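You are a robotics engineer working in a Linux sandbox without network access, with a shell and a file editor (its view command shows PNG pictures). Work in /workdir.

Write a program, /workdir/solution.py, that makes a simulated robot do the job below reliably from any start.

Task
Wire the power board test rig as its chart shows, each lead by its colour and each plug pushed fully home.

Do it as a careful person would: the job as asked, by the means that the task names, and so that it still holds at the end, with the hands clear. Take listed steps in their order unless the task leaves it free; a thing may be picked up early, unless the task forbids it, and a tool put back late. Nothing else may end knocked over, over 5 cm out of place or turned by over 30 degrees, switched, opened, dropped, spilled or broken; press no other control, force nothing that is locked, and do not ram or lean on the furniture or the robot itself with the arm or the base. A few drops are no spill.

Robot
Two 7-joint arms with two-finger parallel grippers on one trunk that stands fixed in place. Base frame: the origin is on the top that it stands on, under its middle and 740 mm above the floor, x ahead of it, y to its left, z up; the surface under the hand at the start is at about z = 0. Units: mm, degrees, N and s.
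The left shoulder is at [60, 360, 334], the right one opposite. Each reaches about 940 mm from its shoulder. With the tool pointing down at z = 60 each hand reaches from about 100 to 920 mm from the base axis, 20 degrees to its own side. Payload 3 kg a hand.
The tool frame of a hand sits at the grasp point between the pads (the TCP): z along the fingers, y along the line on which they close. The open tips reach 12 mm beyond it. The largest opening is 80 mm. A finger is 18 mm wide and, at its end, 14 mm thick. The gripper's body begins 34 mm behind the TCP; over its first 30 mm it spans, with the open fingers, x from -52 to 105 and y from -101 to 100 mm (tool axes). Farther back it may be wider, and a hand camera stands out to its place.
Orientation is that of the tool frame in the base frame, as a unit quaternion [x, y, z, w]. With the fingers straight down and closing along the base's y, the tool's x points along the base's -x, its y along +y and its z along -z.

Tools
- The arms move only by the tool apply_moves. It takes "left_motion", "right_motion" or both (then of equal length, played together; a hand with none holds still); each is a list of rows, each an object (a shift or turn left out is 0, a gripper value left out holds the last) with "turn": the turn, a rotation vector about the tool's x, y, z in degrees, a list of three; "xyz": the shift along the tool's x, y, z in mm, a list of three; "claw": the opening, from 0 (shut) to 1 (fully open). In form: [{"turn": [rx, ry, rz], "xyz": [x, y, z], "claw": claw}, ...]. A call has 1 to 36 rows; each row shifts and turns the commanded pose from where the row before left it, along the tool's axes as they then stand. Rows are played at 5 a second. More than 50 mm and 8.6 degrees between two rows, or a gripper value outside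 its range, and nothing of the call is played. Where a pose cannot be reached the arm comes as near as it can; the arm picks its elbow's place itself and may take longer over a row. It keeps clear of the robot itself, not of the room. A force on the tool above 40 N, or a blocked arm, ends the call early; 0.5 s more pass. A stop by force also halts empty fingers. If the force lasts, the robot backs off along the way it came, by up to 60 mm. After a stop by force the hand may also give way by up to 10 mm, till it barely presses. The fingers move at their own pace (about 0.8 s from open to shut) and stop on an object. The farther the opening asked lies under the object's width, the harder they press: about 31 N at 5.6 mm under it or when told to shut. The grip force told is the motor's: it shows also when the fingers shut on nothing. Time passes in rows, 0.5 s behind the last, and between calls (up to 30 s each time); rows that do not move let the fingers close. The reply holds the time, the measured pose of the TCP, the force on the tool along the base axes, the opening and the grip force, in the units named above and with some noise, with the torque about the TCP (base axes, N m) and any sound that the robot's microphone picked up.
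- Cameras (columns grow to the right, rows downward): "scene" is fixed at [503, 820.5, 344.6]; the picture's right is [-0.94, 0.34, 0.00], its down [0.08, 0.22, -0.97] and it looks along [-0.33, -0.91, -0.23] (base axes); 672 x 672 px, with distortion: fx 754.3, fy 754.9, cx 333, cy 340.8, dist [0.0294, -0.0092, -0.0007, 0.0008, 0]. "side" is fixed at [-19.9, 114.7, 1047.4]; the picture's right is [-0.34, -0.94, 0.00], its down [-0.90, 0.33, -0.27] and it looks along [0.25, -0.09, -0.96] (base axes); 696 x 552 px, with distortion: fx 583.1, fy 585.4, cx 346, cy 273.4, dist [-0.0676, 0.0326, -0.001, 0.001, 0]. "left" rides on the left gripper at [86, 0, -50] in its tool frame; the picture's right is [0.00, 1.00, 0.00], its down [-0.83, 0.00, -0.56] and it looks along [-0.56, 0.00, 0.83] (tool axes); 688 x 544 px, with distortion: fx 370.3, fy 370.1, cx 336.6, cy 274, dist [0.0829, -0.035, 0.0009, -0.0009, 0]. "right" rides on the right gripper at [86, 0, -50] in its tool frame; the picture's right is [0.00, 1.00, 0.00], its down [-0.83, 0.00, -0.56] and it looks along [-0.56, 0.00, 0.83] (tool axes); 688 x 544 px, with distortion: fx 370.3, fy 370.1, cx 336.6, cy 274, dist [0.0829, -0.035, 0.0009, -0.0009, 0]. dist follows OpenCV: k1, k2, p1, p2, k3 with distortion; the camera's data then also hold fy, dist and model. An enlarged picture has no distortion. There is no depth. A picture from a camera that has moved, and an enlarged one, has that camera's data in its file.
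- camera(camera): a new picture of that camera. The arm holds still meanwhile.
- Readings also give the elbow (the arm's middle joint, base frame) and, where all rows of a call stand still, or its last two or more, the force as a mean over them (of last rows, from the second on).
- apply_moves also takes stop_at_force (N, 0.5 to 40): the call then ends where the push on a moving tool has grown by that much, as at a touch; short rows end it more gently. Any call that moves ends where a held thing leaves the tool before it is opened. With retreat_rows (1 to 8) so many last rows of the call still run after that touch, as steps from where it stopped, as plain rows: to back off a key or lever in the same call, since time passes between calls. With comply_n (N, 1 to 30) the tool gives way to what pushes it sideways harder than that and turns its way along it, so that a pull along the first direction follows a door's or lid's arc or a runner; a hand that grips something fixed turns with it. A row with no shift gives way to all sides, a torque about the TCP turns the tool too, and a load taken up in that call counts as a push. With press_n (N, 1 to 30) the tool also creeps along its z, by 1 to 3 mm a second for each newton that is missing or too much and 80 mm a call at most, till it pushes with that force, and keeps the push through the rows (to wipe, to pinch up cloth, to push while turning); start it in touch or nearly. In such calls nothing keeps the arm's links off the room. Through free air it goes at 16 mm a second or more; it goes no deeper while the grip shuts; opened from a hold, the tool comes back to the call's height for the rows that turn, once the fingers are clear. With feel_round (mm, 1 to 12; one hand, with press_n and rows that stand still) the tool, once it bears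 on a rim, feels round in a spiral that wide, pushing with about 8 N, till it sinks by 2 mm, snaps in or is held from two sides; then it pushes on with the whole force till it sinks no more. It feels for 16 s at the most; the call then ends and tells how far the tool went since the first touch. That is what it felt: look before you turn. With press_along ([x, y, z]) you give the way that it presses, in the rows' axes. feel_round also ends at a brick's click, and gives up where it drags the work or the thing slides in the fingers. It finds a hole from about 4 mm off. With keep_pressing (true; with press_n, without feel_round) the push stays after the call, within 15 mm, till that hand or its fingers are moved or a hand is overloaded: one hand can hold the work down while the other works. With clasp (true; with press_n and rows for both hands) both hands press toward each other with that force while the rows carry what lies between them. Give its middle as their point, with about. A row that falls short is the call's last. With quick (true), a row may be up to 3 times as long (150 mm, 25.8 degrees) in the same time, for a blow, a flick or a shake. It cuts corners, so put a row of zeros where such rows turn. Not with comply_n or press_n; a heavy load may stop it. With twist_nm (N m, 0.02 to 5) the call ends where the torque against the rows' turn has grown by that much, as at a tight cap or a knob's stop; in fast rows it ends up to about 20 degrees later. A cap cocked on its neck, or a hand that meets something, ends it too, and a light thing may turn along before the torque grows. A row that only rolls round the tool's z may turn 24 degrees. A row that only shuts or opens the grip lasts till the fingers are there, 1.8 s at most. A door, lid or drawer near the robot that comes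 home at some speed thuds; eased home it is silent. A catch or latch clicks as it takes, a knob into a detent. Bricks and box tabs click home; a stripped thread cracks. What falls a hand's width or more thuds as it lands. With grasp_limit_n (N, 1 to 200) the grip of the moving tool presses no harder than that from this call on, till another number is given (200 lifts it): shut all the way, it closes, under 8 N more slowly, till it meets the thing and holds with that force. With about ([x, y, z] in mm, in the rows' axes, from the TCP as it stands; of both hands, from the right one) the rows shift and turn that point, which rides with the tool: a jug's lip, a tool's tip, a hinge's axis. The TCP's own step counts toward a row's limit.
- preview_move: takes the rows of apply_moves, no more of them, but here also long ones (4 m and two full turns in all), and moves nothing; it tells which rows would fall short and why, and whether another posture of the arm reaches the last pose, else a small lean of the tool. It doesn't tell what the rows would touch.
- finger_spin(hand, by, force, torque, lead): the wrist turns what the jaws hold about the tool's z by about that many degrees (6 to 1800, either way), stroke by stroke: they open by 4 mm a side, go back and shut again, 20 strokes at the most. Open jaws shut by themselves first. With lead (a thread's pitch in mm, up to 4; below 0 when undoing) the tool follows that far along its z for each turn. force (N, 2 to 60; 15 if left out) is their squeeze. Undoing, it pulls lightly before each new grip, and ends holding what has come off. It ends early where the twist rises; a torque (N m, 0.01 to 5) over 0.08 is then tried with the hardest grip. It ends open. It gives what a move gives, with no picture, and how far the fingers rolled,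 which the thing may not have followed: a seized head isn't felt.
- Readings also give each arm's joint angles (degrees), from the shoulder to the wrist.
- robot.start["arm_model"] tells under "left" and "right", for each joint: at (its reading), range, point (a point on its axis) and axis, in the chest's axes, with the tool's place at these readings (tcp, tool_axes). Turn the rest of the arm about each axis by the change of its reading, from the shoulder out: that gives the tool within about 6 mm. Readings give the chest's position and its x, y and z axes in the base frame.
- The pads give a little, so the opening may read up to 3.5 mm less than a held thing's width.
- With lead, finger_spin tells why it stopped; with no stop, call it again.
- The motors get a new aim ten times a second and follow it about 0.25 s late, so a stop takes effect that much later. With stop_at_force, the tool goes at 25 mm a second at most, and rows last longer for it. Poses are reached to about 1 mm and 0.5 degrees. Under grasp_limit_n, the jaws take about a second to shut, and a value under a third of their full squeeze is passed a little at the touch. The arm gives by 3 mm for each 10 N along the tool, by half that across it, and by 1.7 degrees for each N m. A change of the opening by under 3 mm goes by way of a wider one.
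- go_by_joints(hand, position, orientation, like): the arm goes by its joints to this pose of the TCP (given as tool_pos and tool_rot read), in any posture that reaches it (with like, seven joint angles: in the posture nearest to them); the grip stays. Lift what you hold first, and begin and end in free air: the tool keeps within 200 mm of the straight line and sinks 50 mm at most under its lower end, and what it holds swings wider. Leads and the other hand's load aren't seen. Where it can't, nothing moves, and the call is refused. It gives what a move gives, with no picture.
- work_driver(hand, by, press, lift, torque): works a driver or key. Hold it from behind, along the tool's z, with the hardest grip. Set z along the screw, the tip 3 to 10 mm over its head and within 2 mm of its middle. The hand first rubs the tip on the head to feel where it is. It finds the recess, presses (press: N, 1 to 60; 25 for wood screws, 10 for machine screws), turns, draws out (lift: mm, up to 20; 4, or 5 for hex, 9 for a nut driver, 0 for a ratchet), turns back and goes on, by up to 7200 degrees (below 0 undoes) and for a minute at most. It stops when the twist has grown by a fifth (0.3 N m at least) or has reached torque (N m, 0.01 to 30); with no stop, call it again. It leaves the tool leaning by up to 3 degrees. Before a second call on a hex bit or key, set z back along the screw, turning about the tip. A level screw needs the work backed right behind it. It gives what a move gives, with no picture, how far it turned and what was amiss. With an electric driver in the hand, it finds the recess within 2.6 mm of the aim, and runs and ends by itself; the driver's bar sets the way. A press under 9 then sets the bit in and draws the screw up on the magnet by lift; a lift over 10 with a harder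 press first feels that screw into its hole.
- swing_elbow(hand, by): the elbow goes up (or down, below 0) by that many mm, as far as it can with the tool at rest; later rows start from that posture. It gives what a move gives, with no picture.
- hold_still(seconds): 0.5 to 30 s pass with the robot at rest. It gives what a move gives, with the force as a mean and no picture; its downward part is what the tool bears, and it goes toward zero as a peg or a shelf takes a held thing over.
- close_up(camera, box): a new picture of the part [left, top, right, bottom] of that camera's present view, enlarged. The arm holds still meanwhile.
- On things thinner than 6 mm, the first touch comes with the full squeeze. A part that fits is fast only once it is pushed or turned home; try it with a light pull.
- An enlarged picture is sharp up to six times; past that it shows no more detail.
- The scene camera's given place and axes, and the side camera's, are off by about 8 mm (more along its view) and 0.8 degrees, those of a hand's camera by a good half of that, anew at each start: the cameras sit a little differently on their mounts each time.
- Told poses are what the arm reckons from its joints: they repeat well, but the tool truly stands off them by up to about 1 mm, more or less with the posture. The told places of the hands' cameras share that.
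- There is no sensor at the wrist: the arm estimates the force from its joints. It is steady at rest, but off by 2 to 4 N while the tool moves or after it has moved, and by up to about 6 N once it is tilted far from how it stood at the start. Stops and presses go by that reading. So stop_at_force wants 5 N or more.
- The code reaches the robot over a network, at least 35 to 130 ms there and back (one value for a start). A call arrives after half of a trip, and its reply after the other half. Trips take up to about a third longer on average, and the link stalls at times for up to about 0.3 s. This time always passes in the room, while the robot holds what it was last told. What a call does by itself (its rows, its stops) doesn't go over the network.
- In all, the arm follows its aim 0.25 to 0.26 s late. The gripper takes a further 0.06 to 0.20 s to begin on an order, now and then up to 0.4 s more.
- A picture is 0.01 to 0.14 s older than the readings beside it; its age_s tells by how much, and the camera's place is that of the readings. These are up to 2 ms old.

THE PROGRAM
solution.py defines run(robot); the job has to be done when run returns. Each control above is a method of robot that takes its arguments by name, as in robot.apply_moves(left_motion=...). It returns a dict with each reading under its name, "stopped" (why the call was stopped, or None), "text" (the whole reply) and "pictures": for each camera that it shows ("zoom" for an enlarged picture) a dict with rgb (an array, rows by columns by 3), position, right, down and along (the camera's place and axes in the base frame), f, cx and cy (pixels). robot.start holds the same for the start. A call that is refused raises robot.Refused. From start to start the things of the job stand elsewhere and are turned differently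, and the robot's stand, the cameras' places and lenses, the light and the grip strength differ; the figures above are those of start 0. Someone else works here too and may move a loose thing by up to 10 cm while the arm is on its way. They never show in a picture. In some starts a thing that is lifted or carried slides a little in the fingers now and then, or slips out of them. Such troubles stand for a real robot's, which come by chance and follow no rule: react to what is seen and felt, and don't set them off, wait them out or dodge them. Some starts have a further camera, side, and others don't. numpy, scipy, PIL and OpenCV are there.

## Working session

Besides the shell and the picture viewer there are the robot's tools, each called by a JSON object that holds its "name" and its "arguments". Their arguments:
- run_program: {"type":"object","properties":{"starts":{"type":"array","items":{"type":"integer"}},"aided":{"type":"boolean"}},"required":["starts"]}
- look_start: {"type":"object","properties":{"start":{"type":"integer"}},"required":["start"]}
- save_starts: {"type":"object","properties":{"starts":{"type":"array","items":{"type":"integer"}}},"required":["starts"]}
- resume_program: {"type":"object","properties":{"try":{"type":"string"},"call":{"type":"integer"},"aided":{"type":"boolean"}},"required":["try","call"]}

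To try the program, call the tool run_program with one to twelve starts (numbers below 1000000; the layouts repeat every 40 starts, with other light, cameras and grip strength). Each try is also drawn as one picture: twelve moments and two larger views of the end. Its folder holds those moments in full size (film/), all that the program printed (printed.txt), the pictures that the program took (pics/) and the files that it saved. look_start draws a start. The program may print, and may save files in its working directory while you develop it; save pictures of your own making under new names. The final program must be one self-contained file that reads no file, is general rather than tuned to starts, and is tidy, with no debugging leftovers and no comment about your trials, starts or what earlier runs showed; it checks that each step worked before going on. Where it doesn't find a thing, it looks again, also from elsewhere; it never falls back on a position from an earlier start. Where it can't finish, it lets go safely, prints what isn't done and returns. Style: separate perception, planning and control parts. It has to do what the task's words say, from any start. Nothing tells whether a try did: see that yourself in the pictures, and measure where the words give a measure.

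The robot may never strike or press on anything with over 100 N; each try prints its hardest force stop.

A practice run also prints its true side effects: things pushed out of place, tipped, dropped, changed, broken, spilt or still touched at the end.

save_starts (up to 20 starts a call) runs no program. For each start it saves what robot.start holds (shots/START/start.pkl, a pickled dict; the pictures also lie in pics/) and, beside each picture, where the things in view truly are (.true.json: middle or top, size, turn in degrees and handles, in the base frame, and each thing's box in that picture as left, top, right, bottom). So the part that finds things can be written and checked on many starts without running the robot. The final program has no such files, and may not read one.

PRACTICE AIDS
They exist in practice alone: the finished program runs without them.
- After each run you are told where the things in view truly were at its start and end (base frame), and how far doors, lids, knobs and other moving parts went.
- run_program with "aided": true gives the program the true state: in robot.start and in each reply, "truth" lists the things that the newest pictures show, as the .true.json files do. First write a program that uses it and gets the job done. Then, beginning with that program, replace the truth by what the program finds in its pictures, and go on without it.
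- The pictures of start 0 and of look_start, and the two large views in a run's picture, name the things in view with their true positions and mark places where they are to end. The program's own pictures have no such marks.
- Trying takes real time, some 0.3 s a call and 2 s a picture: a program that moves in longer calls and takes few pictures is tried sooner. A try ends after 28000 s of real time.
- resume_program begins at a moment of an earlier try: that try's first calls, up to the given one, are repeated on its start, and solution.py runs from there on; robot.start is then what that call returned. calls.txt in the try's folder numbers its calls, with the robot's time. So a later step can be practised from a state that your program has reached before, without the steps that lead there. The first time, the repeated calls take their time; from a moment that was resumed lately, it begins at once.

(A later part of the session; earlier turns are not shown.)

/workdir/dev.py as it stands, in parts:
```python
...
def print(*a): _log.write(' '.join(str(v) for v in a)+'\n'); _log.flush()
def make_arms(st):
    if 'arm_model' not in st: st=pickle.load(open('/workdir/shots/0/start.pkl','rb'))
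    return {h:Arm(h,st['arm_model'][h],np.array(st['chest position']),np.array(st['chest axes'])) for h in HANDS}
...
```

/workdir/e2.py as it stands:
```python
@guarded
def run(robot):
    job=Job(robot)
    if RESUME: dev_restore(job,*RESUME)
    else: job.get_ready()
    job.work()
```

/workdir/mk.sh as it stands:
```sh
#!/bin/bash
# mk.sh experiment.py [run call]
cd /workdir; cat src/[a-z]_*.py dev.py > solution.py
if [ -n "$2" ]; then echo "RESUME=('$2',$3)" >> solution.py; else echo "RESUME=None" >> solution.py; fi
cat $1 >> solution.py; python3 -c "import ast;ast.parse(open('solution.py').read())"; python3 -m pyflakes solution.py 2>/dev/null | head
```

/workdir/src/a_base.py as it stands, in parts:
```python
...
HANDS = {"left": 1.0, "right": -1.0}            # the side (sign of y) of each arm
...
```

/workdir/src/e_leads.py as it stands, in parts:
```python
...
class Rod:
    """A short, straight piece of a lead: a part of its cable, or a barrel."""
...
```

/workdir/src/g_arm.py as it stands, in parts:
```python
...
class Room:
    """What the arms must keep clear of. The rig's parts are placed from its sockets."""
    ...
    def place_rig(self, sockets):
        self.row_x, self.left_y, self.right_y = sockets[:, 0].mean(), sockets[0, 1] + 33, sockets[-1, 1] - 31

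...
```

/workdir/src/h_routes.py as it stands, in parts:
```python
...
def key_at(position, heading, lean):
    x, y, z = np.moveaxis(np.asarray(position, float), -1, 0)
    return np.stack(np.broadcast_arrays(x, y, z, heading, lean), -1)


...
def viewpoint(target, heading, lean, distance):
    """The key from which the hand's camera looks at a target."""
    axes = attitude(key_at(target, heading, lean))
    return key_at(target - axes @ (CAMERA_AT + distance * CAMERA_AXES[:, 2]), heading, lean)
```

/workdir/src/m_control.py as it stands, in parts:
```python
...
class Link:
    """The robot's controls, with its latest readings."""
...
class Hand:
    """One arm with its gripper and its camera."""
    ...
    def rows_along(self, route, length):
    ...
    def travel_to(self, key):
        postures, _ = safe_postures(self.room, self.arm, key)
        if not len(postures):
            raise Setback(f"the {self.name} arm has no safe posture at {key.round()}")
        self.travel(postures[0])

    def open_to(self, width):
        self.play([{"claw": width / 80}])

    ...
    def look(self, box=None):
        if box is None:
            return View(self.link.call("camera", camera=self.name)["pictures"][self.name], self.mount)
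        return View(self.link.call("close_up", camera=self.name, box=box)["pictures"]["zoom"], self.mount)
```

{"name": "run_program", "arguments": {"starts": [9], "aided": true}}

```text
start 9: the program ran to its end; ended at 1137 s after 632 calls; force stops 0; side effects: none; picture: runs/019_start9/film.png
truly, at the start (base frame, mm): red test lead middle [106.0, -23.0, 2.0]; red banana plug middle [115.0, 129.0, 6.0], turned -8.0 degrees; red banana plug middle [98.0, -175.0, 6.0], turned -7.0 degrees; yellow test lead middle [246.0, 142.0, 2.0]; yellow banana plug middle [239.0, 294.0, 6.0], turned -2.0 degrees; yellow banana plug middle [258.0, -10.0, 6.0], turned 2.0 degrees; black test lead middle [309.0, -23.0, 2.0]; black banana plug middle [304.0, 184.0, 6.0], turned -1.0 degrees; black banana plug middle [314.0, -230.0, 6.0], turned -1.0 degrees; blue test lead middle [168.0, -129.0, 3.0]; blue banana plug middle [102.0, 7.0, 10.0], turned 175.0 degrees; blue banana plug middle [231.0, -268.0, 6.0], turned 20.0 degrees; green test lead middle [237.0, 3.0, 2.0]; green banana plug middle [199.0, 151.0, 6.0], turned 9.0 degrees; green banana plug middle [274.0, -144.0, 6.0], turned 9.0 degrees; wiring chart middle [591.0, 0.0, 133.0], turned -90.0 degrees
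truly, at the end (base frame, mm): red test lead middle [357.0, 139.0, 80.0]; red banana plug middle [358.0, 232.0, 49.0], turned -179.0 degrees; red banana plug middle [358.0, 110.0, 49.0], turned 44.0 degrees; yellow test lead middle [360.0, 60.0, 90.0]; yellow banana plug middle [358.0, 66.0, 49.0], turned 180.0 degrees; yellow banana plug middle [358.0, -5.0, 49.0], turned -89.0 degrees; black test lead middle [350.0, 55.0, 65.0]; black banana plug middle [358.0, 188.0, 49.0], turned -45.0 degrees; black banana plug middle [358.0, -43.0, 49.0], turned -90.0 degrees; blue test lead middle [332.0, -127.0, 120.0]; blue banana plug middle [358.0, -81.0, 49.0], turned 134.0 degrees; blue banana plug middle [358.0, -190.0, 49.0], turned 0.0 degrees; green test lead middle [338.0, -155.0, 89.0]; green banana plug middle [358.0, -119.0, 49.0], turned -180.0 degrees; green banana plug middle [358.0, -234.0, 49.0], turned -92.0 degrees; wiring chart middle [591.0, 0.0, 133.0], turned -90.0 degrees
```

```bash
cd /workdir; cat > lg.sh <<'EOF'
#!/bin/bash
grep -v '^  #' /workdir/runs/$1/log.txt | grep -v '^\(red\|blue\|green\|yellow\|black\) urg' | sed 's/np.float[0-9]*//g; s/array//g; s/  */ /g; s/\.\([] ,]\)/\1/g; s/stopped in row.*//; s/Rod(middle=//g; s/heading=//g; s/radius=//g; s/\(\.[0-9][0-9]\)[0-9]*/\1/g' | cut -c1-${2:-170}
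EOF
chmod +x lg.sh; ./lg.sh 019_start9
```

```text
CHECKPOINT 26 [] t 32.6 cpu 5
DO black rake left m 0.82/0.82 plug [ 310 -239] s None at [ 326 -225 13 180 0] to [ 300 -225 13 180 0]
rod ([ 310 , -224.8, 5.5]), (-90.00), 5.5) ([ 313 , -224.8, 5.5]), (-90.00), 5.5) 1.0
done [([294.0, 184.0, 6.0], 1.0, 90), ([301.0, -231.0, 6.0], 179.0, 90)]
CHECKPOINT 48 [] t 70.5 cpu 7
DO black plug left m 0.74/0.59 plug [ 301 -240] s 5 at [ 301 -218 13 90 0] to [286 -43 71 180 -10]
fit 1 [ 300.8 -238.8 5.5] [ 0.1 -100 -0 ] 0.54 truth (([-0.2, -0.8, -0.5]), 1.1, 90)
at wall [([295.0, 211.0, 6.0], 14.0, 90), ([301.0, -43.0, 26.0], -90.0, 80)]
slid -2.14
upright [([314.0, 221.0, 6.0], -30.0, 90), ([337.0, -43.0, 59.0], -90.0, 5)]
insert [-0.4 0 -0.1] None 
push [ 0.1 -0.1 -4.7] snap 
done [([314.0, 221.0, 6.0], -30.0, 90), ([358.0, -43.0, 49.0], -90.0, 1)]
CHECKPOINT 83 [5] t 137.8 cpu 9
DO black rake right m 0.80/0.80 plug [319 228] s None at [326 216 13 180 0] to [291 216 13 180 0]
rod ([311.8, 215.9, 5.5]), (59.99), 5.5) ([310.9, 216.4, 5.5]), (59.99), 5.5) 0.86
done [([301.0, 219.0, 6.0], -28.0, 90), ([358.0, -43.0, 49.0], -90.0, 1)]
CHECKPOINT 105 [5] t 171.9 cpu 10
DO black plug right m 0.97/0.77 plug [304 224] s 1 at [ 292 205 13 -120 0] to [ 286 188 71 -180 -10]
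fit 1 [302.3 224.3 5.5] [48.2 87.6 0 ] 0.48 truth (([-2.1, -0.8, -0.5]), -0.8, 90)
at wall [([301.0, 188.0, 26.0], -80.0, 80), ([358.0, -43.0, 49.0], -90.0, 0)]
slid -1.89
upright [([337.0, 188.0, 58.0], -45.0, 4), ([358.0, -43.0, 49.0], -90.0, 0)]
insert [-2.3 0.2 -4.8] snap 
done [([358.0, 188.0, 49.0], -45.0, 1), ([358.0, -43.0, 49.0], -90.0, 0)]
CHECKPOINT 136 [1, 5] t 233.1 cpu 11
DO yellow drag left m 0.78/0.78 plug [258 -20] s None at [248 38 12 100 0] to [253 67 18 100 0]
rod ([247.5, 37.5, 2.2]), np.int64(100), 2.2) ([248.5, 37.7, 2.2]), np.int64(92), 2.2) 0.52
done [([230.0, 322.0, 6.0], 10.0, 90), ([253.0, 20.0, 6.0], -177.0, 89)]
CHECKPOINT 156 [1, 5] t 268.3 cpu 13
DO yellow plug right m 0.90/0.48 plug [227 331] s 3 at [231 309 13 -80 0] to [ 286 66 71 -180 -10]
SETBACK the right hand fell short of its aim
done [([230.0, 322.0, 6.0], 10.0, 90), ([253.0, 20.0, 6.0], -177.0, 89)]
CHECKPOINT 170 [1, 5] t 292.0 cpu 14
DO yellow drag right m 0.85/0.85 plug [226 331] s None at [241 271 12 100 0] to [269 224 18 100 0]
rod ([241.2, 271.2, 2.2]), np.int64(100), 2.2) ([242.2, 271.4, 7.2]), np.int64(100), 2.2) 0.91
done [([264.0, 277.0, 6.0], -2.0, 90), ([258.0, -26.0, 6.0], -8.0, 90)]
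CHECKPOINT 192 [1, 5] t 331.7 cpu 16
DO yellow plug right m 0.93/0.70 plug [259 286] s 3 at [263 264 13 -80 0] to [ 286 66 71 -180 -10]
fit 1 [261.6 283.9 5.5] [-9 99.6 0 ] 0.72 truth (([-1.8, -0.1, -0.5]), 7.2, 90)
at wall [([300.0, 67.0, 26.0], 177.0, 80), ([264.0, -61.0, 6.0], -161.0, 90)]
slid -2.73
upright [([337.0, 66.0, 57.0], 180.0, 2), ([267.0, -63.0, 7.0], -148.0, 76)]
insert [-1 -0.1 -5.2] snap 
done [([358.0, 66.0, 49.0], 180.0, 1), ([270.0, -63.0, 6.0], -173.0, 89)]
CHECKPOINT 227 [1, 3, 5] t 404.9 cpu 18
DO yellow rake left m 0.82/0.82 plug [271 -74] s None at [289 -60 13 180 0] to [248 -60 13 180 0]
rod ([268.9, -59.7, 5.5]), (-80.00), 5.5) ([268.9, -59.7, 8 ]), (-80.00), 5.5) 0.96
done [([358.0, 66.0, 49.0], 180.0, 1), ([238.0, -69.0, 6.0], 168.0, 90)]
CHECKPOINT 248 [1, 3, 5] t 436.5 cpu 19
DO yellow drag right m 0.54/0.54 plug [235 -80] s None at [250 -14 12 260 0] to [236 65 18 260 0]
rod ([250 , -13.8, 2.2]), np.int64(80), 2.2) ([249 , -13.6, 4.7]), np.int64(80), 2.2) 0.89
done [([358.0, 66.0, 49.0], 180.0, 0), ([228.0, 7.0, 6.0], 171.0, 90)]
CHECKPOINT 268 [1, 3, 5] t 472.1 cpu 20
DO yellow plug left m 0.56/0.77 plug [224 -4] s 4 at [228 19 13 80 0] to [286 -5 71 180 -10]
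fit 1 [227.2 1.2 8.6] [-17.2 -98.2 -8.1] 0.67 truth (([0.4, 1.1, 3.2]), -0.9, 90)
at wall [([358.0, 66.0, 49.0], 180.0, 0), ([302.0, -6.0, 24.0], -90.0, 80)]
slid -0.35
upright [([358.0, 66.0, 49.0], 180.0, 0), ([335.0, -6.0, 51.0], -89.0, 3)]
insert [0.3 0.3 2.2] snap 
done [([358.0, 66.0, 49.0], 180.0, 0), ([358.0, -5.0, 49.0], -89.0, 0)]
CHECKPOINT 299 [1, 3, 4, 5] t 528.3 cpu 22
DO green plug right m 0.82/0.67 plug [199 157] s 7 at [203 135 13 -80 0] to [ 286 -119 71 -180 -10]
fit 1 [196.9 154.5 5.5] [-22.8 97.4 0 ] 0.77 truth (([-1.5, -0.3, -0.5]), 5.2, 90)
at wall [([300.0, -119.0, 26.0], 179.0, 80), ([285.0, -202.0, 6.0], -107.0, 90)]
slid -2.46
upright [([337.0, -119.0, 58.0], 180.0, 4), ([290.0, -202.0, 7.0], -128.0, 75)]
insert [ 0 -0.6 0.7] None 
push [ 0.4 -0.3 -5.5] snap 
done [([358.0, -119.0, 49.0], -180.0, 1), ([294.0, -198.0, 6.0], -147.0, 90)]
CHECKPOINT 334 [1, 3, 4, 5, 7] t 598.8 cpu 24
DO green plug left m 0.96/0.52 plug [ 295 -204] s 9 at [ 285 -186 15 120 -10] to [ 286 -234 66 180 -10]
fit 1 [ 296.9 -203.1 7.5] [ 54.8 -83.3 -7.7] 0.76 truth (([-1 , 0.7, 2 ]), 0.3, 90)
SETBACK the left hand has too little room there
done [([358.0, -119.0, 49.0], -180.0, 1), ([294.0, -198.0, 6.0], -147.0, 90)]
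CHECKPOINT 348 [1, 3, 4, 5, 7] t 619.1 cpu 25
DO green drag left m 0.77/0.77 plug [ 296 -205] s None at [ 289 -193 12 120 0] to [ 262 -241 18 120 0]
rod ([ 289.2, -193.4, 5.5]), (-59.99), 5.5) ([ 290.1, -192.9, 8 ]), (-51.99), 5.5) 0.97
SETBACK the left hand has too little room there
done [([358.0, -119.0, 49.0], -180.0, 1), ([294.0, -198.0, 6.0], -147.0, 90)]
CHECKPOINT 362 [1, 3, 4, 5, 7] t 639.7 cpu 26
DO green rake left m 0.86/0.86 plug [ 296 -205] s None at [ 314 -193 13 180 0] to [ 249 -193 13 180 0]
rod ([ 289.2, -193.4, 5.5]), (-59.99), 5.5) ([ 289.2, -193.4, 5.5]), (-59.99), 5.5) 0.98
done [([358.0, -119.0, 49.0], -180.0, 0), ([232.0, -215.0, 6.0], 175.0, 90)]
CHECKPOINT 383 [1, 3, 4, 5, 7] t 674.1 cpu 27
DO green plug left m 0.92/0.77 plug [ 229 -224] s 9 at [ 233 -201 13 80 0] to [ 286 -234 71 180 -10]
fit 1 [ 230.8 -221.3 6.5] [-10 -99.3 -6.9] 0.75 truth (([-0.5, 0.6, 1 ]), -0.8, 90)
at wall [([358.0, -119.0, 49.0], -180.0, 0), ([301.0, -235.0, 26.0], -90.0, 80)]
slid -0.87
upright [([358.0, -119.0, 49.0], -180.0, 0), ([336.0, -235.0, 56.0], -89.0, 1)]
insert [-0.6 0.4 -1.4] snap 
done [([358.0, -119.0, 49.0], -180.0, 0), ([358.0, -234.0, 49.0], -89.0, 1)]
CHECKPOINT 414 [1, 3, 4, 5, 7, 9] t 730.2 cpu 29
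DO blue plug left m 0.86/0.67 plug [ 235 -275] s 8 at [ 224 -256 13 120 0] to [ 286 -190 71 180 -10]
SETBACK the left hand fell short of its aim
done [([102.0, 7.0, 10.0], 175.0, 92), ([231.0, -268.0, 6.0], 20.0, 90)]
CHECKPOINT 429 [1, 3, 4, 5, 7, 9] t 753.8 cpu 30
DO blue drag left m 0.65/0.65 plug [92 18] s None at [141 -71 12 280 0] to [ 245 -109 18 280 0]
rod ([141.2, -71.2, 2.2]), np.int64(100), 2.2) ([141.2, -71.2, 4.7]), np.int64(100), 2.2) 0.87
done [([199.0, -34.0, 6.0], 30.0, 90), ([240.0, -317.0, 6.0], -21.0, 90)]
CHECKPOINT 451 [1, 3, 4, 5, 7, 9] t 796.1 cpu 31
DO blue plug left m 0.94/0.74 plug [ 235 -327] s 8 at [ 243 -305 13 70 0] to [ 286 -190 71 180 -10]
fit 1 [ 238.3 -323.7 5.5] [-28.3 -95.9 -0 ] 0.75 truth (([ 0.3, 0.1, -0.5]), 4.6, 90)
at wall [([190.0, 20.0, 6.0], -10.0, 90), ([302.0, -191.0, 26.0], 0.0, 80)]
slid -1.10
upright [([206.0, -7.0, 7.0], -133.0, 76), ([337.0, -191.0, 58.0], 0.0, 4)]
insert [-0.7 0.5 1.1] None 
push [ 0.4 0.4 -4.1] snap 
done [([210.0, -15.0, 6.0], -144.0, 89), ([358.0, -190.0, 49.0], 0.0, 1)]
CHECKPOINT 490 [1, 3, 4, 5, 7, 8, 9] t 872.2 cpu 33
DO blue plug right m 0.76/0.76 plug [204 -11] s 6 at [219 -28 13 -50 0] to [ 286 -81 71 -180 -10]
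fit 1 [204.2 -9.4 5.5] [-57.5 81.9 0 ] 0.75 truth (([-1.8, -0.1, -0.5]), -0.9, 89)
at wall [([299.0, -81.0, 26.0], 100.0, 80), ([358.0, -190.0, 49.0], 0.0, 0)]
slid -2.85
upright [([336.0, -80.0, 58.0], 135.0, 0), ([358.0, -190.0, 49.0], 0.0, 0)]
insert [-0.7 -0.1 -5.7] snap 
done [([358.0, -81.0, 49.0], 134.0, 1), ([358.0, -190.0, 49.0], 0.0, 0)]
CHECKPOINT 522 [1, 3, 4, 5, 6, 7, 8, 9] t 931.1 cpu 35
DO red drag right m 0.86/0.86 plug [111 140] s None at [111 126 12 90 0] to [163 145 18 90 0]
rod ([111.2, 126 , 5.5]), (90.0), 5.5) ([113.2, 126 , 8 ]), (90.0), 5.5) 0.91
done [([167.0, 148.0, 6.0], -9.0, 90), ([101.0, -147.0, 6.0], -22.0, 90)]
CHECKPOINT 543 [1, 3, 4, 5, 6, 7, 8, 9] t 969.4 cpu 37
DO red plug right m 0.92/0.72 plug [164 160] s 0 at [164 138 13 -90 0] to [ 286 232 71 -180 -10]
fit 1 [165.7 154.6 5.5] [ 6.4 99.8 0 ] 0.75 truth (([-1.8, -0.4, -0.5]), 5.4, 90)
at wall [([300.0, 231.0, 26.0], -180.0, 80), ([141.0, 21.0, 6.0], -23.0, 90)]
slid -2.29
upright [([337.0, 232.0, 58.0], 180.0, 5), ([173.0, 69.0, 7.0], -60.0, 76)]
insert [-0.8 0.8 -1.5] None 
push [-0 0.5 -4 ] snap 
done [([358.0, 232.0, 49.0], -180.0, 1), ([183.0, 80.0, 6.0], -46.0, 90)]
CHECKPOINT 581 [0, 1, 3, 4, 5, 6, 7, 8, 9] t 1042.2 cpu 38
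DO red plug left m 0.92/0.60 plug [177 74] s 2 at [191 91 13 50 0] to [286 110 71 180 -10]
fit 1 [178.3 75 7.5] [-71.8 -68.8 -10.8] 0.71 truth (([ 0.4, -0.2, 2.2]), -0.2, 90)
SETBACK the left hand has too little room there
done [([358.0, 232.0, 49.0], -180.0, 1), ([183.0, 80.0, 6.0], -46.0, 90)]
CHECKPOINT 597 [0, 1, 3, 4, 5, 6, 7, 8, 9] t 1068.5 cpu 40
DO red plug right m 0.49/0.25 plug [178 74] s 2 at [191 90 15 50 -10] to [ 286 110 66 -180 -10]
fit 1 [177.1 75.3 6.7] [-72.1 -68.4 -11.3] 0.69 truth (([-0.9, 0.1, 1.5]), -0.5, 90)
at wall [([358.0, 232.0, 49.0], -179.0, 1), ([301.0, 110.0, 23.0], 90.0, 90)]
slid -1.77
upright [([358.0, 232.0, 49.0], -179.0, 1), ([336.0, 111.0, 55.0], 44.0, 1)]
insert [ 0.1 0 -2.6] snap 
done [([358.0, 232.0, 49.0], -179.0, 1), ([358.0, 110.0, 49.0], 44.0, 1)]
```

View /workdir/runs/019_start9/film.png

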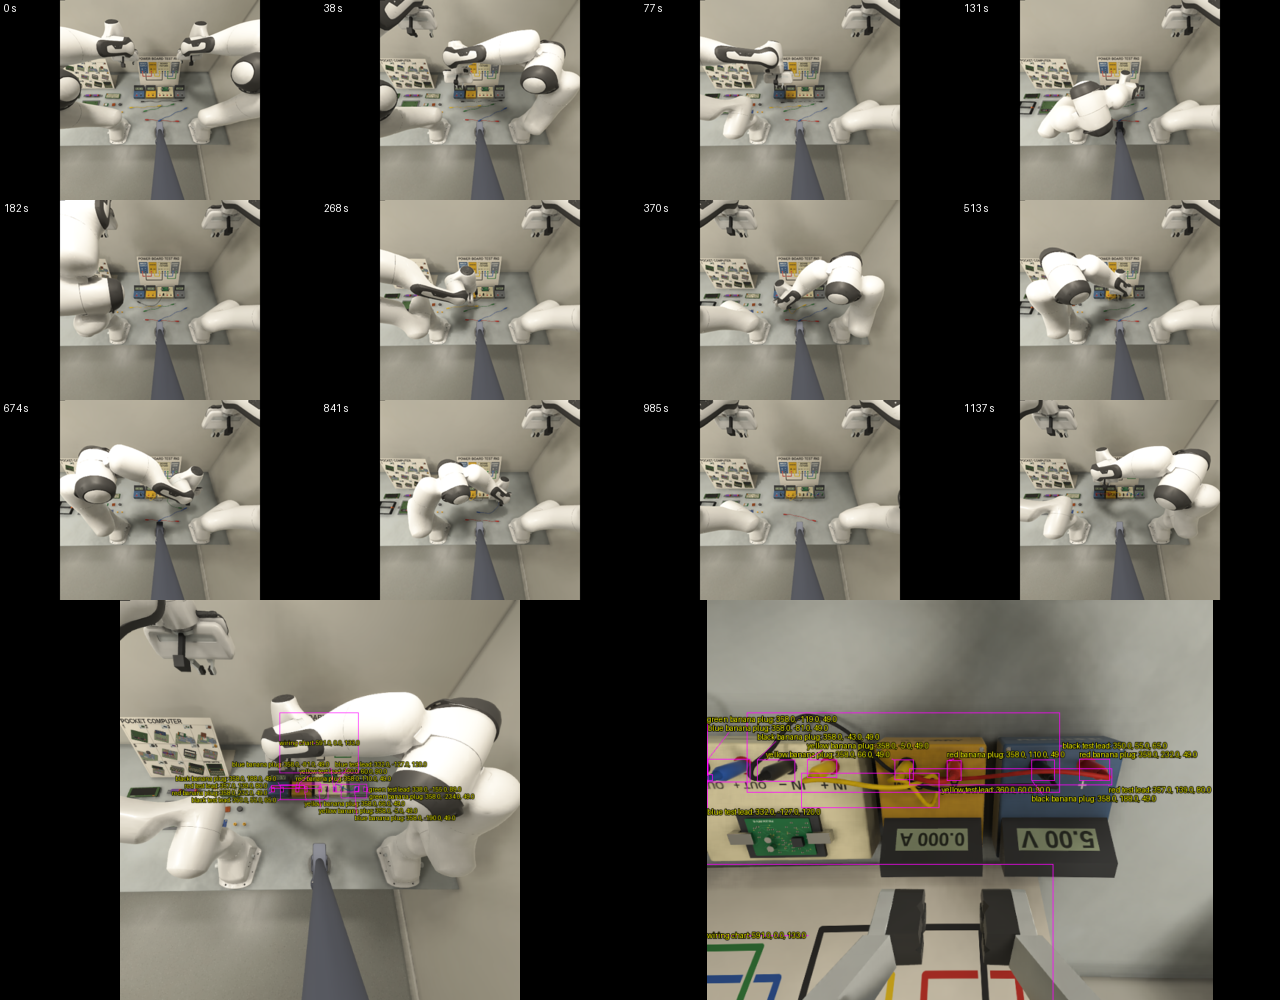

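```bash
cd /workdir && grep -B5 'fell short\|too little' runs/019_start9/log.txt | cut -c1-200 | sed 's/  */ /g'; grep -c 'stopped in' runs/019_start9/log.txt; grep 'stopped in' runs/019_start9/log.txt | grep -v "force': 5}\|feel_round\|force': 24" | cut -c1-170 | sed 's/  */ /g'; grep -n -i 'short' runs/019_start9/calls.txt | head; sed -n 160,166p runs/019_start9/calls.txt | cut -c1-300
```

```text
 #163 apply r 1 [490.0, -329.2, 539.9] q [ 33 -24 -22 110 -9 92 12] F [2.7, -0.1, -0.8] w 16.8 t 278.0 dt 1
 #164 go_by r 0 [285.7, 205.6, 284.7] q [ 42 14 24 109 10 58 22] F [0.6, 0.9, -0.3] w 16.8 t 280.9 dt 3
 #165 go_by r 0 [310.9, 322.8, 225.4] q [ 36 50 50 77 -38 71 -12] F [-0.2, -0.7, -0.3] w 16.8 t 282.8 dt 2
 #166 camera right
 #167 apply r 8 [231.4, 309.4, 117.9] q [ 39 52 46 91 -43 56 -1] F [0.6, 0.7, 0.2] w 16.8 t 285.1 dt 3
SETBACK the right hand fell short of its aim
--
 #342 go_by l 0 [353.4, -146.4, 224.7] q [ 58 18 2 109 -1 63 1] F [0.3, 0.8, -1.5] w 16.6 t 609.6 dt 3
 #343 camera left
 #344 apply l 8 [284.1, -186.1, 100.1] q [ 62 31 6 110 -2 50 8] F [-0.4, 0.8, -0.3] w 16.6 t 611.9 dt 2
 #345 camera left
fit 1 [ 296.9 -203.1 7.5] [ 54.8 -83.3 -7.7] 0.7634092 truth (array([-1. , 0.7, 2. ]), 0.3, 90)
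SETBACK the left hand has too little room there
--
 #356 go_by l 0 [358.7, -153.6, 224.9] q [ 89 17 -31 116 12 50 -8] F [1.3, 1.8, -1.3] w 16.6 t 630.2 dt 3
 #357 camera left
 #358 apply l 8 [289.2, -192.9, 96.6] q [ 90 31 -22 116 19 37 -5] F [-0.6, 0.4, -0.4] w 16.6 t 632.5 dt 2
 #359 camera left
rod Rod(middle=array([ 289.2, -193.4, 5.5]), heading=np.float64(-59.99999999999999), radius=5.5) Rod(middle=array([ 290.1, -192.9, 8. ]), heading=np.float64(-51.99999999999999), radius=5.5) 0.97
SETBACK the left hand has too little room there
--
 #422 go_by l 0 [449.8, 57.4, 526.5] q [ 18 -12 32 108 -35 90 32] F [1.2, 3.0, 0.3] w 16.8 t 740.8 dt 3
 #423 go_by l 0 [239.6, -184.1, 516.9] q [ 7 -2 82 105 -61 86 51] F [2.9, 0.8, 2.9] w 16.8 t 743.0 dt 3
 #424 go_by l 0 [293.7, -215.7, 224.8] q [ 5 56 80 105 -59 74 42] F [0.2, 0.0, 0.5] w 16.8 t 745.3 dt 2
 #425 camera left
 #426 apply l 8 [222.4, -255.5, 117.3] q [ 19 63 69 103 -65 65 51] F [0.1, 0.1, -0.9] w 16.8 t 747.6 dt 3
SETBACK the left hand fell short of its aim
--
 #591 go_by l 0 [251.9, 39.5, 225.5] q [-50 60 109 153 -60 72 -27] F [0.6, -1.9, -1.2] w 17.2 t 1058.3 dt 2
 #592 camera left
 #593 apply l 8 [190.7, 91.1, 97.5] q [-56 17 105 170 -49 22 -33] F [0.5, -0.2, -0.2] w 17.2 t 1061.1 dt 3
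 #594 camera left
fit 1 [178.3 75. 7.5] [-71.8 -68.8 -10.8] 0.7146002 truth (array([ 0.4, -0.2, 2.2]), -0.2, 90)
SETBACK the left hand has too little room there
40
 #43 apply l 7 {'stop_at_force': 6} [326.3, -224.9, 23.1] q [-80 -53 143 101 45 42 39] F [-0.7, 1.1, -0.5] w 6.1 stopped in row 6 (left hand): the force on the tool 
insert [-0.4 0. -0.1] None stopped in row 3 (left hand): it sank and bears again, or is held from two sides; the commanded pose is now the measured one
push [ 0.1 -0.1 -4.7] snap stopped in row 10 (left hand): the force on the tool changed by as much as was asked; the commanded pose now lies on the row's line, as far alo
 #100 apply r 7 {'stop_at_force': 6} [326.9, 216.7, 23.1] q [ 91 47 -27 104 33 37 45] F [0.7, -0.3, 0.1] w 5.0 stopped in row 6 (right hand): the force on the tool 
insert [-2.3 0.2 -4.8] snap stopped in row 3 (right hand): it sank and bears again, or is held from two sides; the commanded pose is now the measured one
insert [-1. -0.1 -5.2] snap stopped in row 3 (right hand): it sank and bears again, or is held from two sides; the commanded pose is now the measured one
insert [0.3 0.3 2.2] snap stopped in row 3 (left hand): it sank and bears again, or is held from two sides; the commanded pose is now the measured one
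insert [ 0. -0.6 0.7] None stopped in row 3 (right hand): it sank and bears again, or is held from two sides; the commanded pose is now the measured one
push [ 0.4 -0.3 -5.5] snap stopped in row 10 (right hand): the force on the tool changed by as much as was asked; the commanded pose now lies on the row's line, as far al
insert [-0.6 0.4 -1.4] snap stopped in row 3 (left hand): it sank and bears again, or is held from two sides; the commanded pose is now the measured one
insert [-0.7 0.5 1.1] None stopped in row 3 (left hand): it sank and bears again, or is held from two sides; the commanded pose is now the measured one
push [ 0.4 0.4 -4.1] snap stopped in row 12 (left hand): the force on the tool changed by as much as was asked; the commanded pose now lies on the row's line, as far alo
insert [-0.7 -0.1 -5.7] snap stopped in row 3 (right hand): it sank and bears again, or is held from two sides; the commanded pose is now the measured one
insert [-0.8 0.8 -1.5] None stopped in row 3 (right hand): it sank and bears again, or is held from two sides; the commanded pose is now the measured one
push [-0. 0.5 -4. ] snap stopped in row 12 (right hand): the force on the tool changed by as much as was asked; the commanded pose now lies on the row's line, as far al
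insert [ 0.1 0. -2.6] snap stopped in row 3 (right hand): it sank and bears again, or is held from two sides; the commanded pose is now the measured one
160 274.6 s go_by_joints
161 274.7 s camera
162 276.8 s go_by_joints
163 278.0 s apply_moves
164 280.9 s go_by_joints
165 282.8 s go_by_joints
166 282.9 s camera
```

```bash
cd /workdir && cat > e3.py <<'EOF'
@guarded
def run(robot):
    link=Link(robot); room=Room(make_arms(robot.start)); H={h:Hand(link,room,h) for h in HANDS}; link.n=207
    st=pickle.load(open('/workdir/runs/017_start6/state207.pkl','rb')); S=st['sockets']; room.place_rig(S)
    for h in H: vars(H[h]).update(st['_hands'][h])
    park=lambda hand: hand.travel_to(key_at([490, 330 * HANDS[hand.name], 540], 180, 0))
    hand=H['left']; hand.travel_to(key_at([400,200,400],180,0)); park(hand)
    hand=H['right']; hand.open_to(80)
    for y,lean in ((150,10),(-40,10),(-200,10),(150,25)):
        hand.travel_to(viewpoint(np.array([358,y,55.]),180,lean,340)); hand.look(); hand.look([344-115,274-90,344+115,274+90])
    hand.open_to(17)
    for x,y,hd in ((250,310,-80),(250,250,-120),(260,360,-90),(200,200,-90),(230,250,-60)):
        k=key_at([x+60,y,225],hd,0)
        try: hand.travel_to(k)
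        except Setback as e: print(e); continue
        for z in (13,60,110,160):
            rows=hand.rows_along([key_at([x+60,y,z],hd,0)],50); R=hand.axes
            n=len(rows); rows+=[{'xyz':(R.T@[-5,0,0]).tolist()}]*26
            o=robot.preview_move(right_motion=rows); print('PROBE',x+60,y,hd,z,n,o['text'][:330])
EOF
./mk.sh e3.py
```

```text
(no output)
```

{"name": "resume_program", "arguments": {"try": "017_start6", "call": 207, "aided": true}}

```text
start 6: the program ran to its end; ended at 354 s after 10 calls; force stops 1, the hardest at 40 N; side effects: none; picture: runs/020_start6/film.png
truly, at the start (base frame, mm): red test lead middle [177.0, -2.0, 2.0]; red banana plug middle [189.0, 149.0, 6.0], turned -3.0 degrees; red banana plug middle [160.0, -151.0, 6.0], turned -5.0 degrees; yellow test lead middle [244.0, 90.0, 2.0]; yellow banana plug middle [262.0, 241.0, 6.0], turned -12.0 degrees; yellow banana plug middle [227.0, -61.0, 6.0], turned -12.0 degrees; black test lead middle [266.0, -17.0, 3.0]; black banana plug middle [300.0, 186.0, 6.0], turned -11.0 degrees; black banana plug middle [241.0, -219.0, 6.0], turned 0.0 degrees; blue test lead middle [187.0, -48.0, 3.0]; blue banana plug middle [156.0, 101.0, 6.0], turned 2.0 degrees; blue banana plug middle [204.0, -197.0, 6.0], turned -6.0 degrees; green test lead middle [276.0, -58.0, 3.0]; green banana plug middle [271.0, 93.0, 6.0], turned -85.0 degrees; green banana plug middle [277.0, -210.0, 6.0], turned -9.0 degrees; wiring chart middle [594.0, -19.0, 133.0], turned -91.0 degrees
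truly, at the end (base frame, mm): red test lead middle [300.0, 159.0, 51.0]; red banana plug middle [358.0, 232.0, 55.0], turned -179.0 degrees; red banana plug middle [199.0, 68.0, 6.0], turned -59.0 degrees; yellow test lead middle [295.0, 24.0, 41.0]; yellow banana plug middle [358.0, 66.0, 54.0], turned -179.0 degrees; yellow banana plug middle [229.0, -92.0, 6.0], turned 165.0 degrees; black test lead middle [336.0, 39.0, 57.0]; black banana plug middle [358.0, 188.0, 54.0], turned -180.0 degrees; black banana plug middle [250.0, -135.0, 6.0], turned -33.0 degrees; blue test lead middle [288.0, -119.0, 65.0]; blue banana plug middle [205.0, -11.0, 7.0], turned -134.0 degrees; blue banana plug middle [357.0, -189.0, 56.0], turned 1.0 degrees; green test lead middle [340.0, -152.0, 50.0]; green banana plug middle [278.0, -29.0, 6.0], turned -149.0 degrees; green banana plug middle [359.0, -234.0, 55.0], turned -2.0 degrees; wiring chart middle [594.0, -19.0, 133.0], turned -91.0 degrees
EXC <run_path>.Setback: the right arm has no safe posture at [ 214. -200.  264.  180.   10.]
```

```bash
cd /workdir && ls && wc -l src/* dev.py e2.py e3.py mk.sh lg.sh && cat mk.sh lg.sh && cat src/a_base.py src/b_view.py
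```

```text
dev.py
ds.py
e1.py
e2.py
e3.py
geo.py
kin.py
lg.sh
load.py
mk.sh
mont.py
pics
runs
shots
solution.py
src
start0
sub.py
t.py
t2.py
t3.py
t4.py
t5.py
truth.py
v
vw.py
xlib.py
   66 src/a_base.py
   88 src/b_view.py
   99 src/c_sockets.py
   47 src/d_things.py
  184 src/e_leads.py
  199 src/g_arm.py
  114 src/h_routes.py
  168 src/i_plans.py
  109 src/j_shifts.py
  131 src/k_choice.py
  126 src/m_control.py
  197 src/n_skills.py
   76 src/p_job.py
   50 dev.py
    6 e2.py
   19 e3.py
    5 mk.sh
    2 lg.sh
 1686 total
#!/bin/bash
# mk.sh experiment.py [run call]
cd /workdir; cat src/[a-z]_*.py dev.py > solution.py
if [ -n "$2" ]; then echo "RESUME=('$2',$3)" >> solution.py; else echo "RESUME=None" >> solution.py; fi
cat $1 >> solution.py; python3 -c "import ast;ast.parse(open('solution.py').read())"; python3 -m pyflakes solution.py 2>/dev/null | head
#!/bin/bash
grep -v '^  #' /workdir/runs/$1/log.txt | grep -v '^\(red\|blue\|green\|yellow\|black\) urg' | sed 's/np.float[0-9]*//g; s/array//g; s/  */ /g; s/\.\([] ,]\)/\1/g; s/stopped in row.*//; s/Rod(middle=//g; s/heading=//g; s/radius=//g; s/\(\.[0-9][0-9]\)[0-9]*/\1/g' | cut -c1-${2:-170}
"""Wires the power board test rig as its chart shows.

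Lengths are in mm and angles in degrees; places are in the robot's base frame.
Parts: geometry, perception, planning, control, and the job itself.
"""
from collections import Counter
from dataclasses import dataclass
from functools import reduce
from itertools import groupby

import cv2
import numpy as np
from scipy import ndimage
from scipy.optimize import least_squares, minimize
from scipy.spatial.transform import Rotation

# ======================================================================================
# Geometry
# ======================================================================================

X_AXIS, Y_AXIS, UP = np.eye(3)
HANDS = {"left": 1.0, "right": -1.0}            # the side (sign of y) of each arm

# The hand camera in the tool frame; its axes are the columns right, down, along.
CAMERA_AT = np.array([86.0, 0.0, -50.0])
CAMERA_AXES = np.array([[0.0, -0.8265, -0.563], [1.0, 0.0, 0.0], [0.0, -0.563, 0.8265]])

# Sizes of the work.
SOCKET_COUNT = 10
PANEL_Z = 42.3                                  # height of the instruments' socket panels
WALL_TO_SOCKET = 19.5                           # from an instrument's front to its sockets
RING_RADIUS = 8.5                               # the coloured ring round a socket
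PLUG_RADIUS, BARREL_LENGTH = 5.5, 30.0          # a plug's coloured barrel
PIN_RADIUS, PIN_LENGTH = 2.0, 16.0
CABLE_RADIUS = 2.2
ARCH_TOP = 190.0                                # how high the cable of a plugged lead may stand
BARREL_WIDTHS, CABLE_WIDTHS = (8.5, 12.8), (0.7, 8.0)       # what the opening reads on them


def unit(v):
    v = np.asarray(v, float)
    return v / np.maximum(np.linalg.norm(v, axis=-1, keepdims=True), 1e-12)


def turn(axis, degrees):
    return Rotation.from_rotvec(unit(axis) * np.radians(degrees)).as_matrix()


def axes_from(z, x):
    """A frame with the given z axis and with its x axis as near to x as can be."""
    z = unit(z)
    x = unit(x - z * np.dot(x, z))
    return np.column_stack([x, np.cross(z, x), z])


def compass(degrees):
    angle = np.radians(degrees)
    return np.stack([np.cos(angle), np.sin(angle), 0 * angle], -1)


def bearing(vector):
    return np.degrees(np.arctan2(vector[..., 1], vector[..., 0]))


def wrapped(degrees):
    return (degrees + 180) % 360 - 180


# ======================================================================================
# Perception
# ======================================================================================

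class View:
    """A picture with its camera's pose, corrected by the calibration of that camera's mount."""

    def __init__(self, picture, mount=np.zeros(6)):
        self.image = np.asarray(picture["rgb"], np.float32)
        self.focal = np.array([picture["f"], picture.get("fy", picture["f"])], float)
        self.centre = np.array([picture["cx"], picture["cy"]], float)
        self.dist = np.asarray(picture.get("dist", np.zeros(5)), float)
        self.told_position = np.asarray(picture["position"], float)
        self.told_axes = Rotation.from_matrix(
            np.column_stack([picture["right"], picture["down"], picture["along"]])).as_matrix()
        self.set_mount(mount)

    def set_mount(self, mount):
        """mount: the camera's shift (mm) and turn (degrees) from its told pose, in its own axes."""
        self.position = self.told_position + self.told_axes @ mount[:3]
        self.axes = self.told_axes @ Rotation.from_rotvec(np.radians(mount[3:])).as_matrix()

    def project(self, points):
        """Pixels of points; those behind the camera fall far outside the picture."""
        local = (np.asarray(points, float) - self.position) @ self.axes
        depth = np.maximum(local[..., 2], 1e-3)
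        x, y = local[..., 0] / depth, local[..., 1] / depth
        k1, k2, p1, p2, k3 = self.dist
        r2 = np.minimum(x * x + y * y, 2.0)
        gain = 1 + r2 * (k1 + r2 * (k2 + r2 * k3))
        u = x * gain + 2 * p1 * x * y + p2 * (r2 + 2 * x * x)
        v = y * gain + p1 * (r2 + 2 * y * y) + 2 * p2 * x * y
        return np.clip(np.stack([u, v], -1) * self.focal + self.centre, -2e4, 2e4)

    def rays(self, pixels):
        pixels = np.asarray(pixels, float)
        matrix = np.array([[self.focal[0], 0, self.centre[0]], [0, self.focal[1], self.centre[1]], [0, 0, 1]])
        flat = cv2.undistortPoints(pixels.reshape(-1, 1, 2), matrix, self.dist).reshape(pixels.shape)
        return unit(np.concatenate([flat, np.ones_like(flat[..., :1])], -1) @ self.axes.T)

    def on_level(self, pixels, z):
        rays = self.rays(pixels)
        return self.position + rays * (z - self.position[2]) / rays[..., 2:]

    def shows(self, points, border=2):
        pixels = self.project(points)
        size = np.array(self.image.shape[1::-1]) - 1
        return np.all((pixels >= border) & (pixels <= size - border), -1)

    def sample(self, points, image=None):
        """The picture, or an image made from it, at a two-dimensional array of points."""
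        pixels = self.project(points).astype(np.float32)
        return cv2.remap(self.image if image is None else image, pixels[..., 0], pixels[..., 1], cv2.INTER_LINEAR,
                         borderMode=cv2.BORDER_REPLICATE)

    def behind_fingers(self, points):
        """Which points the hand's own fingers hide, when these are no more than a third open."""
        corners = np.array([(x, side * y, z) for x in (-13, 13) for side in (-1, 1) for y, z in ((29, 15), (42, -25))])
        pixels = self.project(self.told_position + (corners - CAMERA_AT) @ CAMERA_AXES @ self.told_axes.T)
        mask = np.zeros(self.image.shape[:2], np.float32)
        cv2.fillConvexPoly(mask, cv2.convexHull(pixels.astype(np.int32)), 1.0)
        return self.sample(points, mask) > 0


def level_grid(x_range, y_range, z, step):
    x, y = np.meshgrid(np.arange(*x_range, step), np.arange(*y_range, step), indexing="ij")
    return np.stack([x, y, np.full_like(x, z)], -1)


def circle_directions(count):
    angles = np.arange(count) * 2 * np.pi / count
    return np.stack([np.cos(angles), np.sin(angles), np.zeros(count)], -1)


def peaks(score, spacing, least):
    """Indices of the local maxima over least, the best first."""
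    found = np.argwhere((score == ndimage.maximum_filter(score, spacing)) & (score > least))
    return found[np.argsort(-score[tuple(found.T)])]


def peak_positions(profiles):
    """Where each row is greatest, between its samples."""
    best = np.clip(profiles.argmax(1), 1, profiles.shape[1] - 2)
    before, at, after = (profiles[np.arange(len(best)), best + k] for k in (-1, 0, 1))
    return best + np.clip(0.5 * (before - after) / np.minimum(before - 2 * at + after, -1e-9), -1, 1)
```

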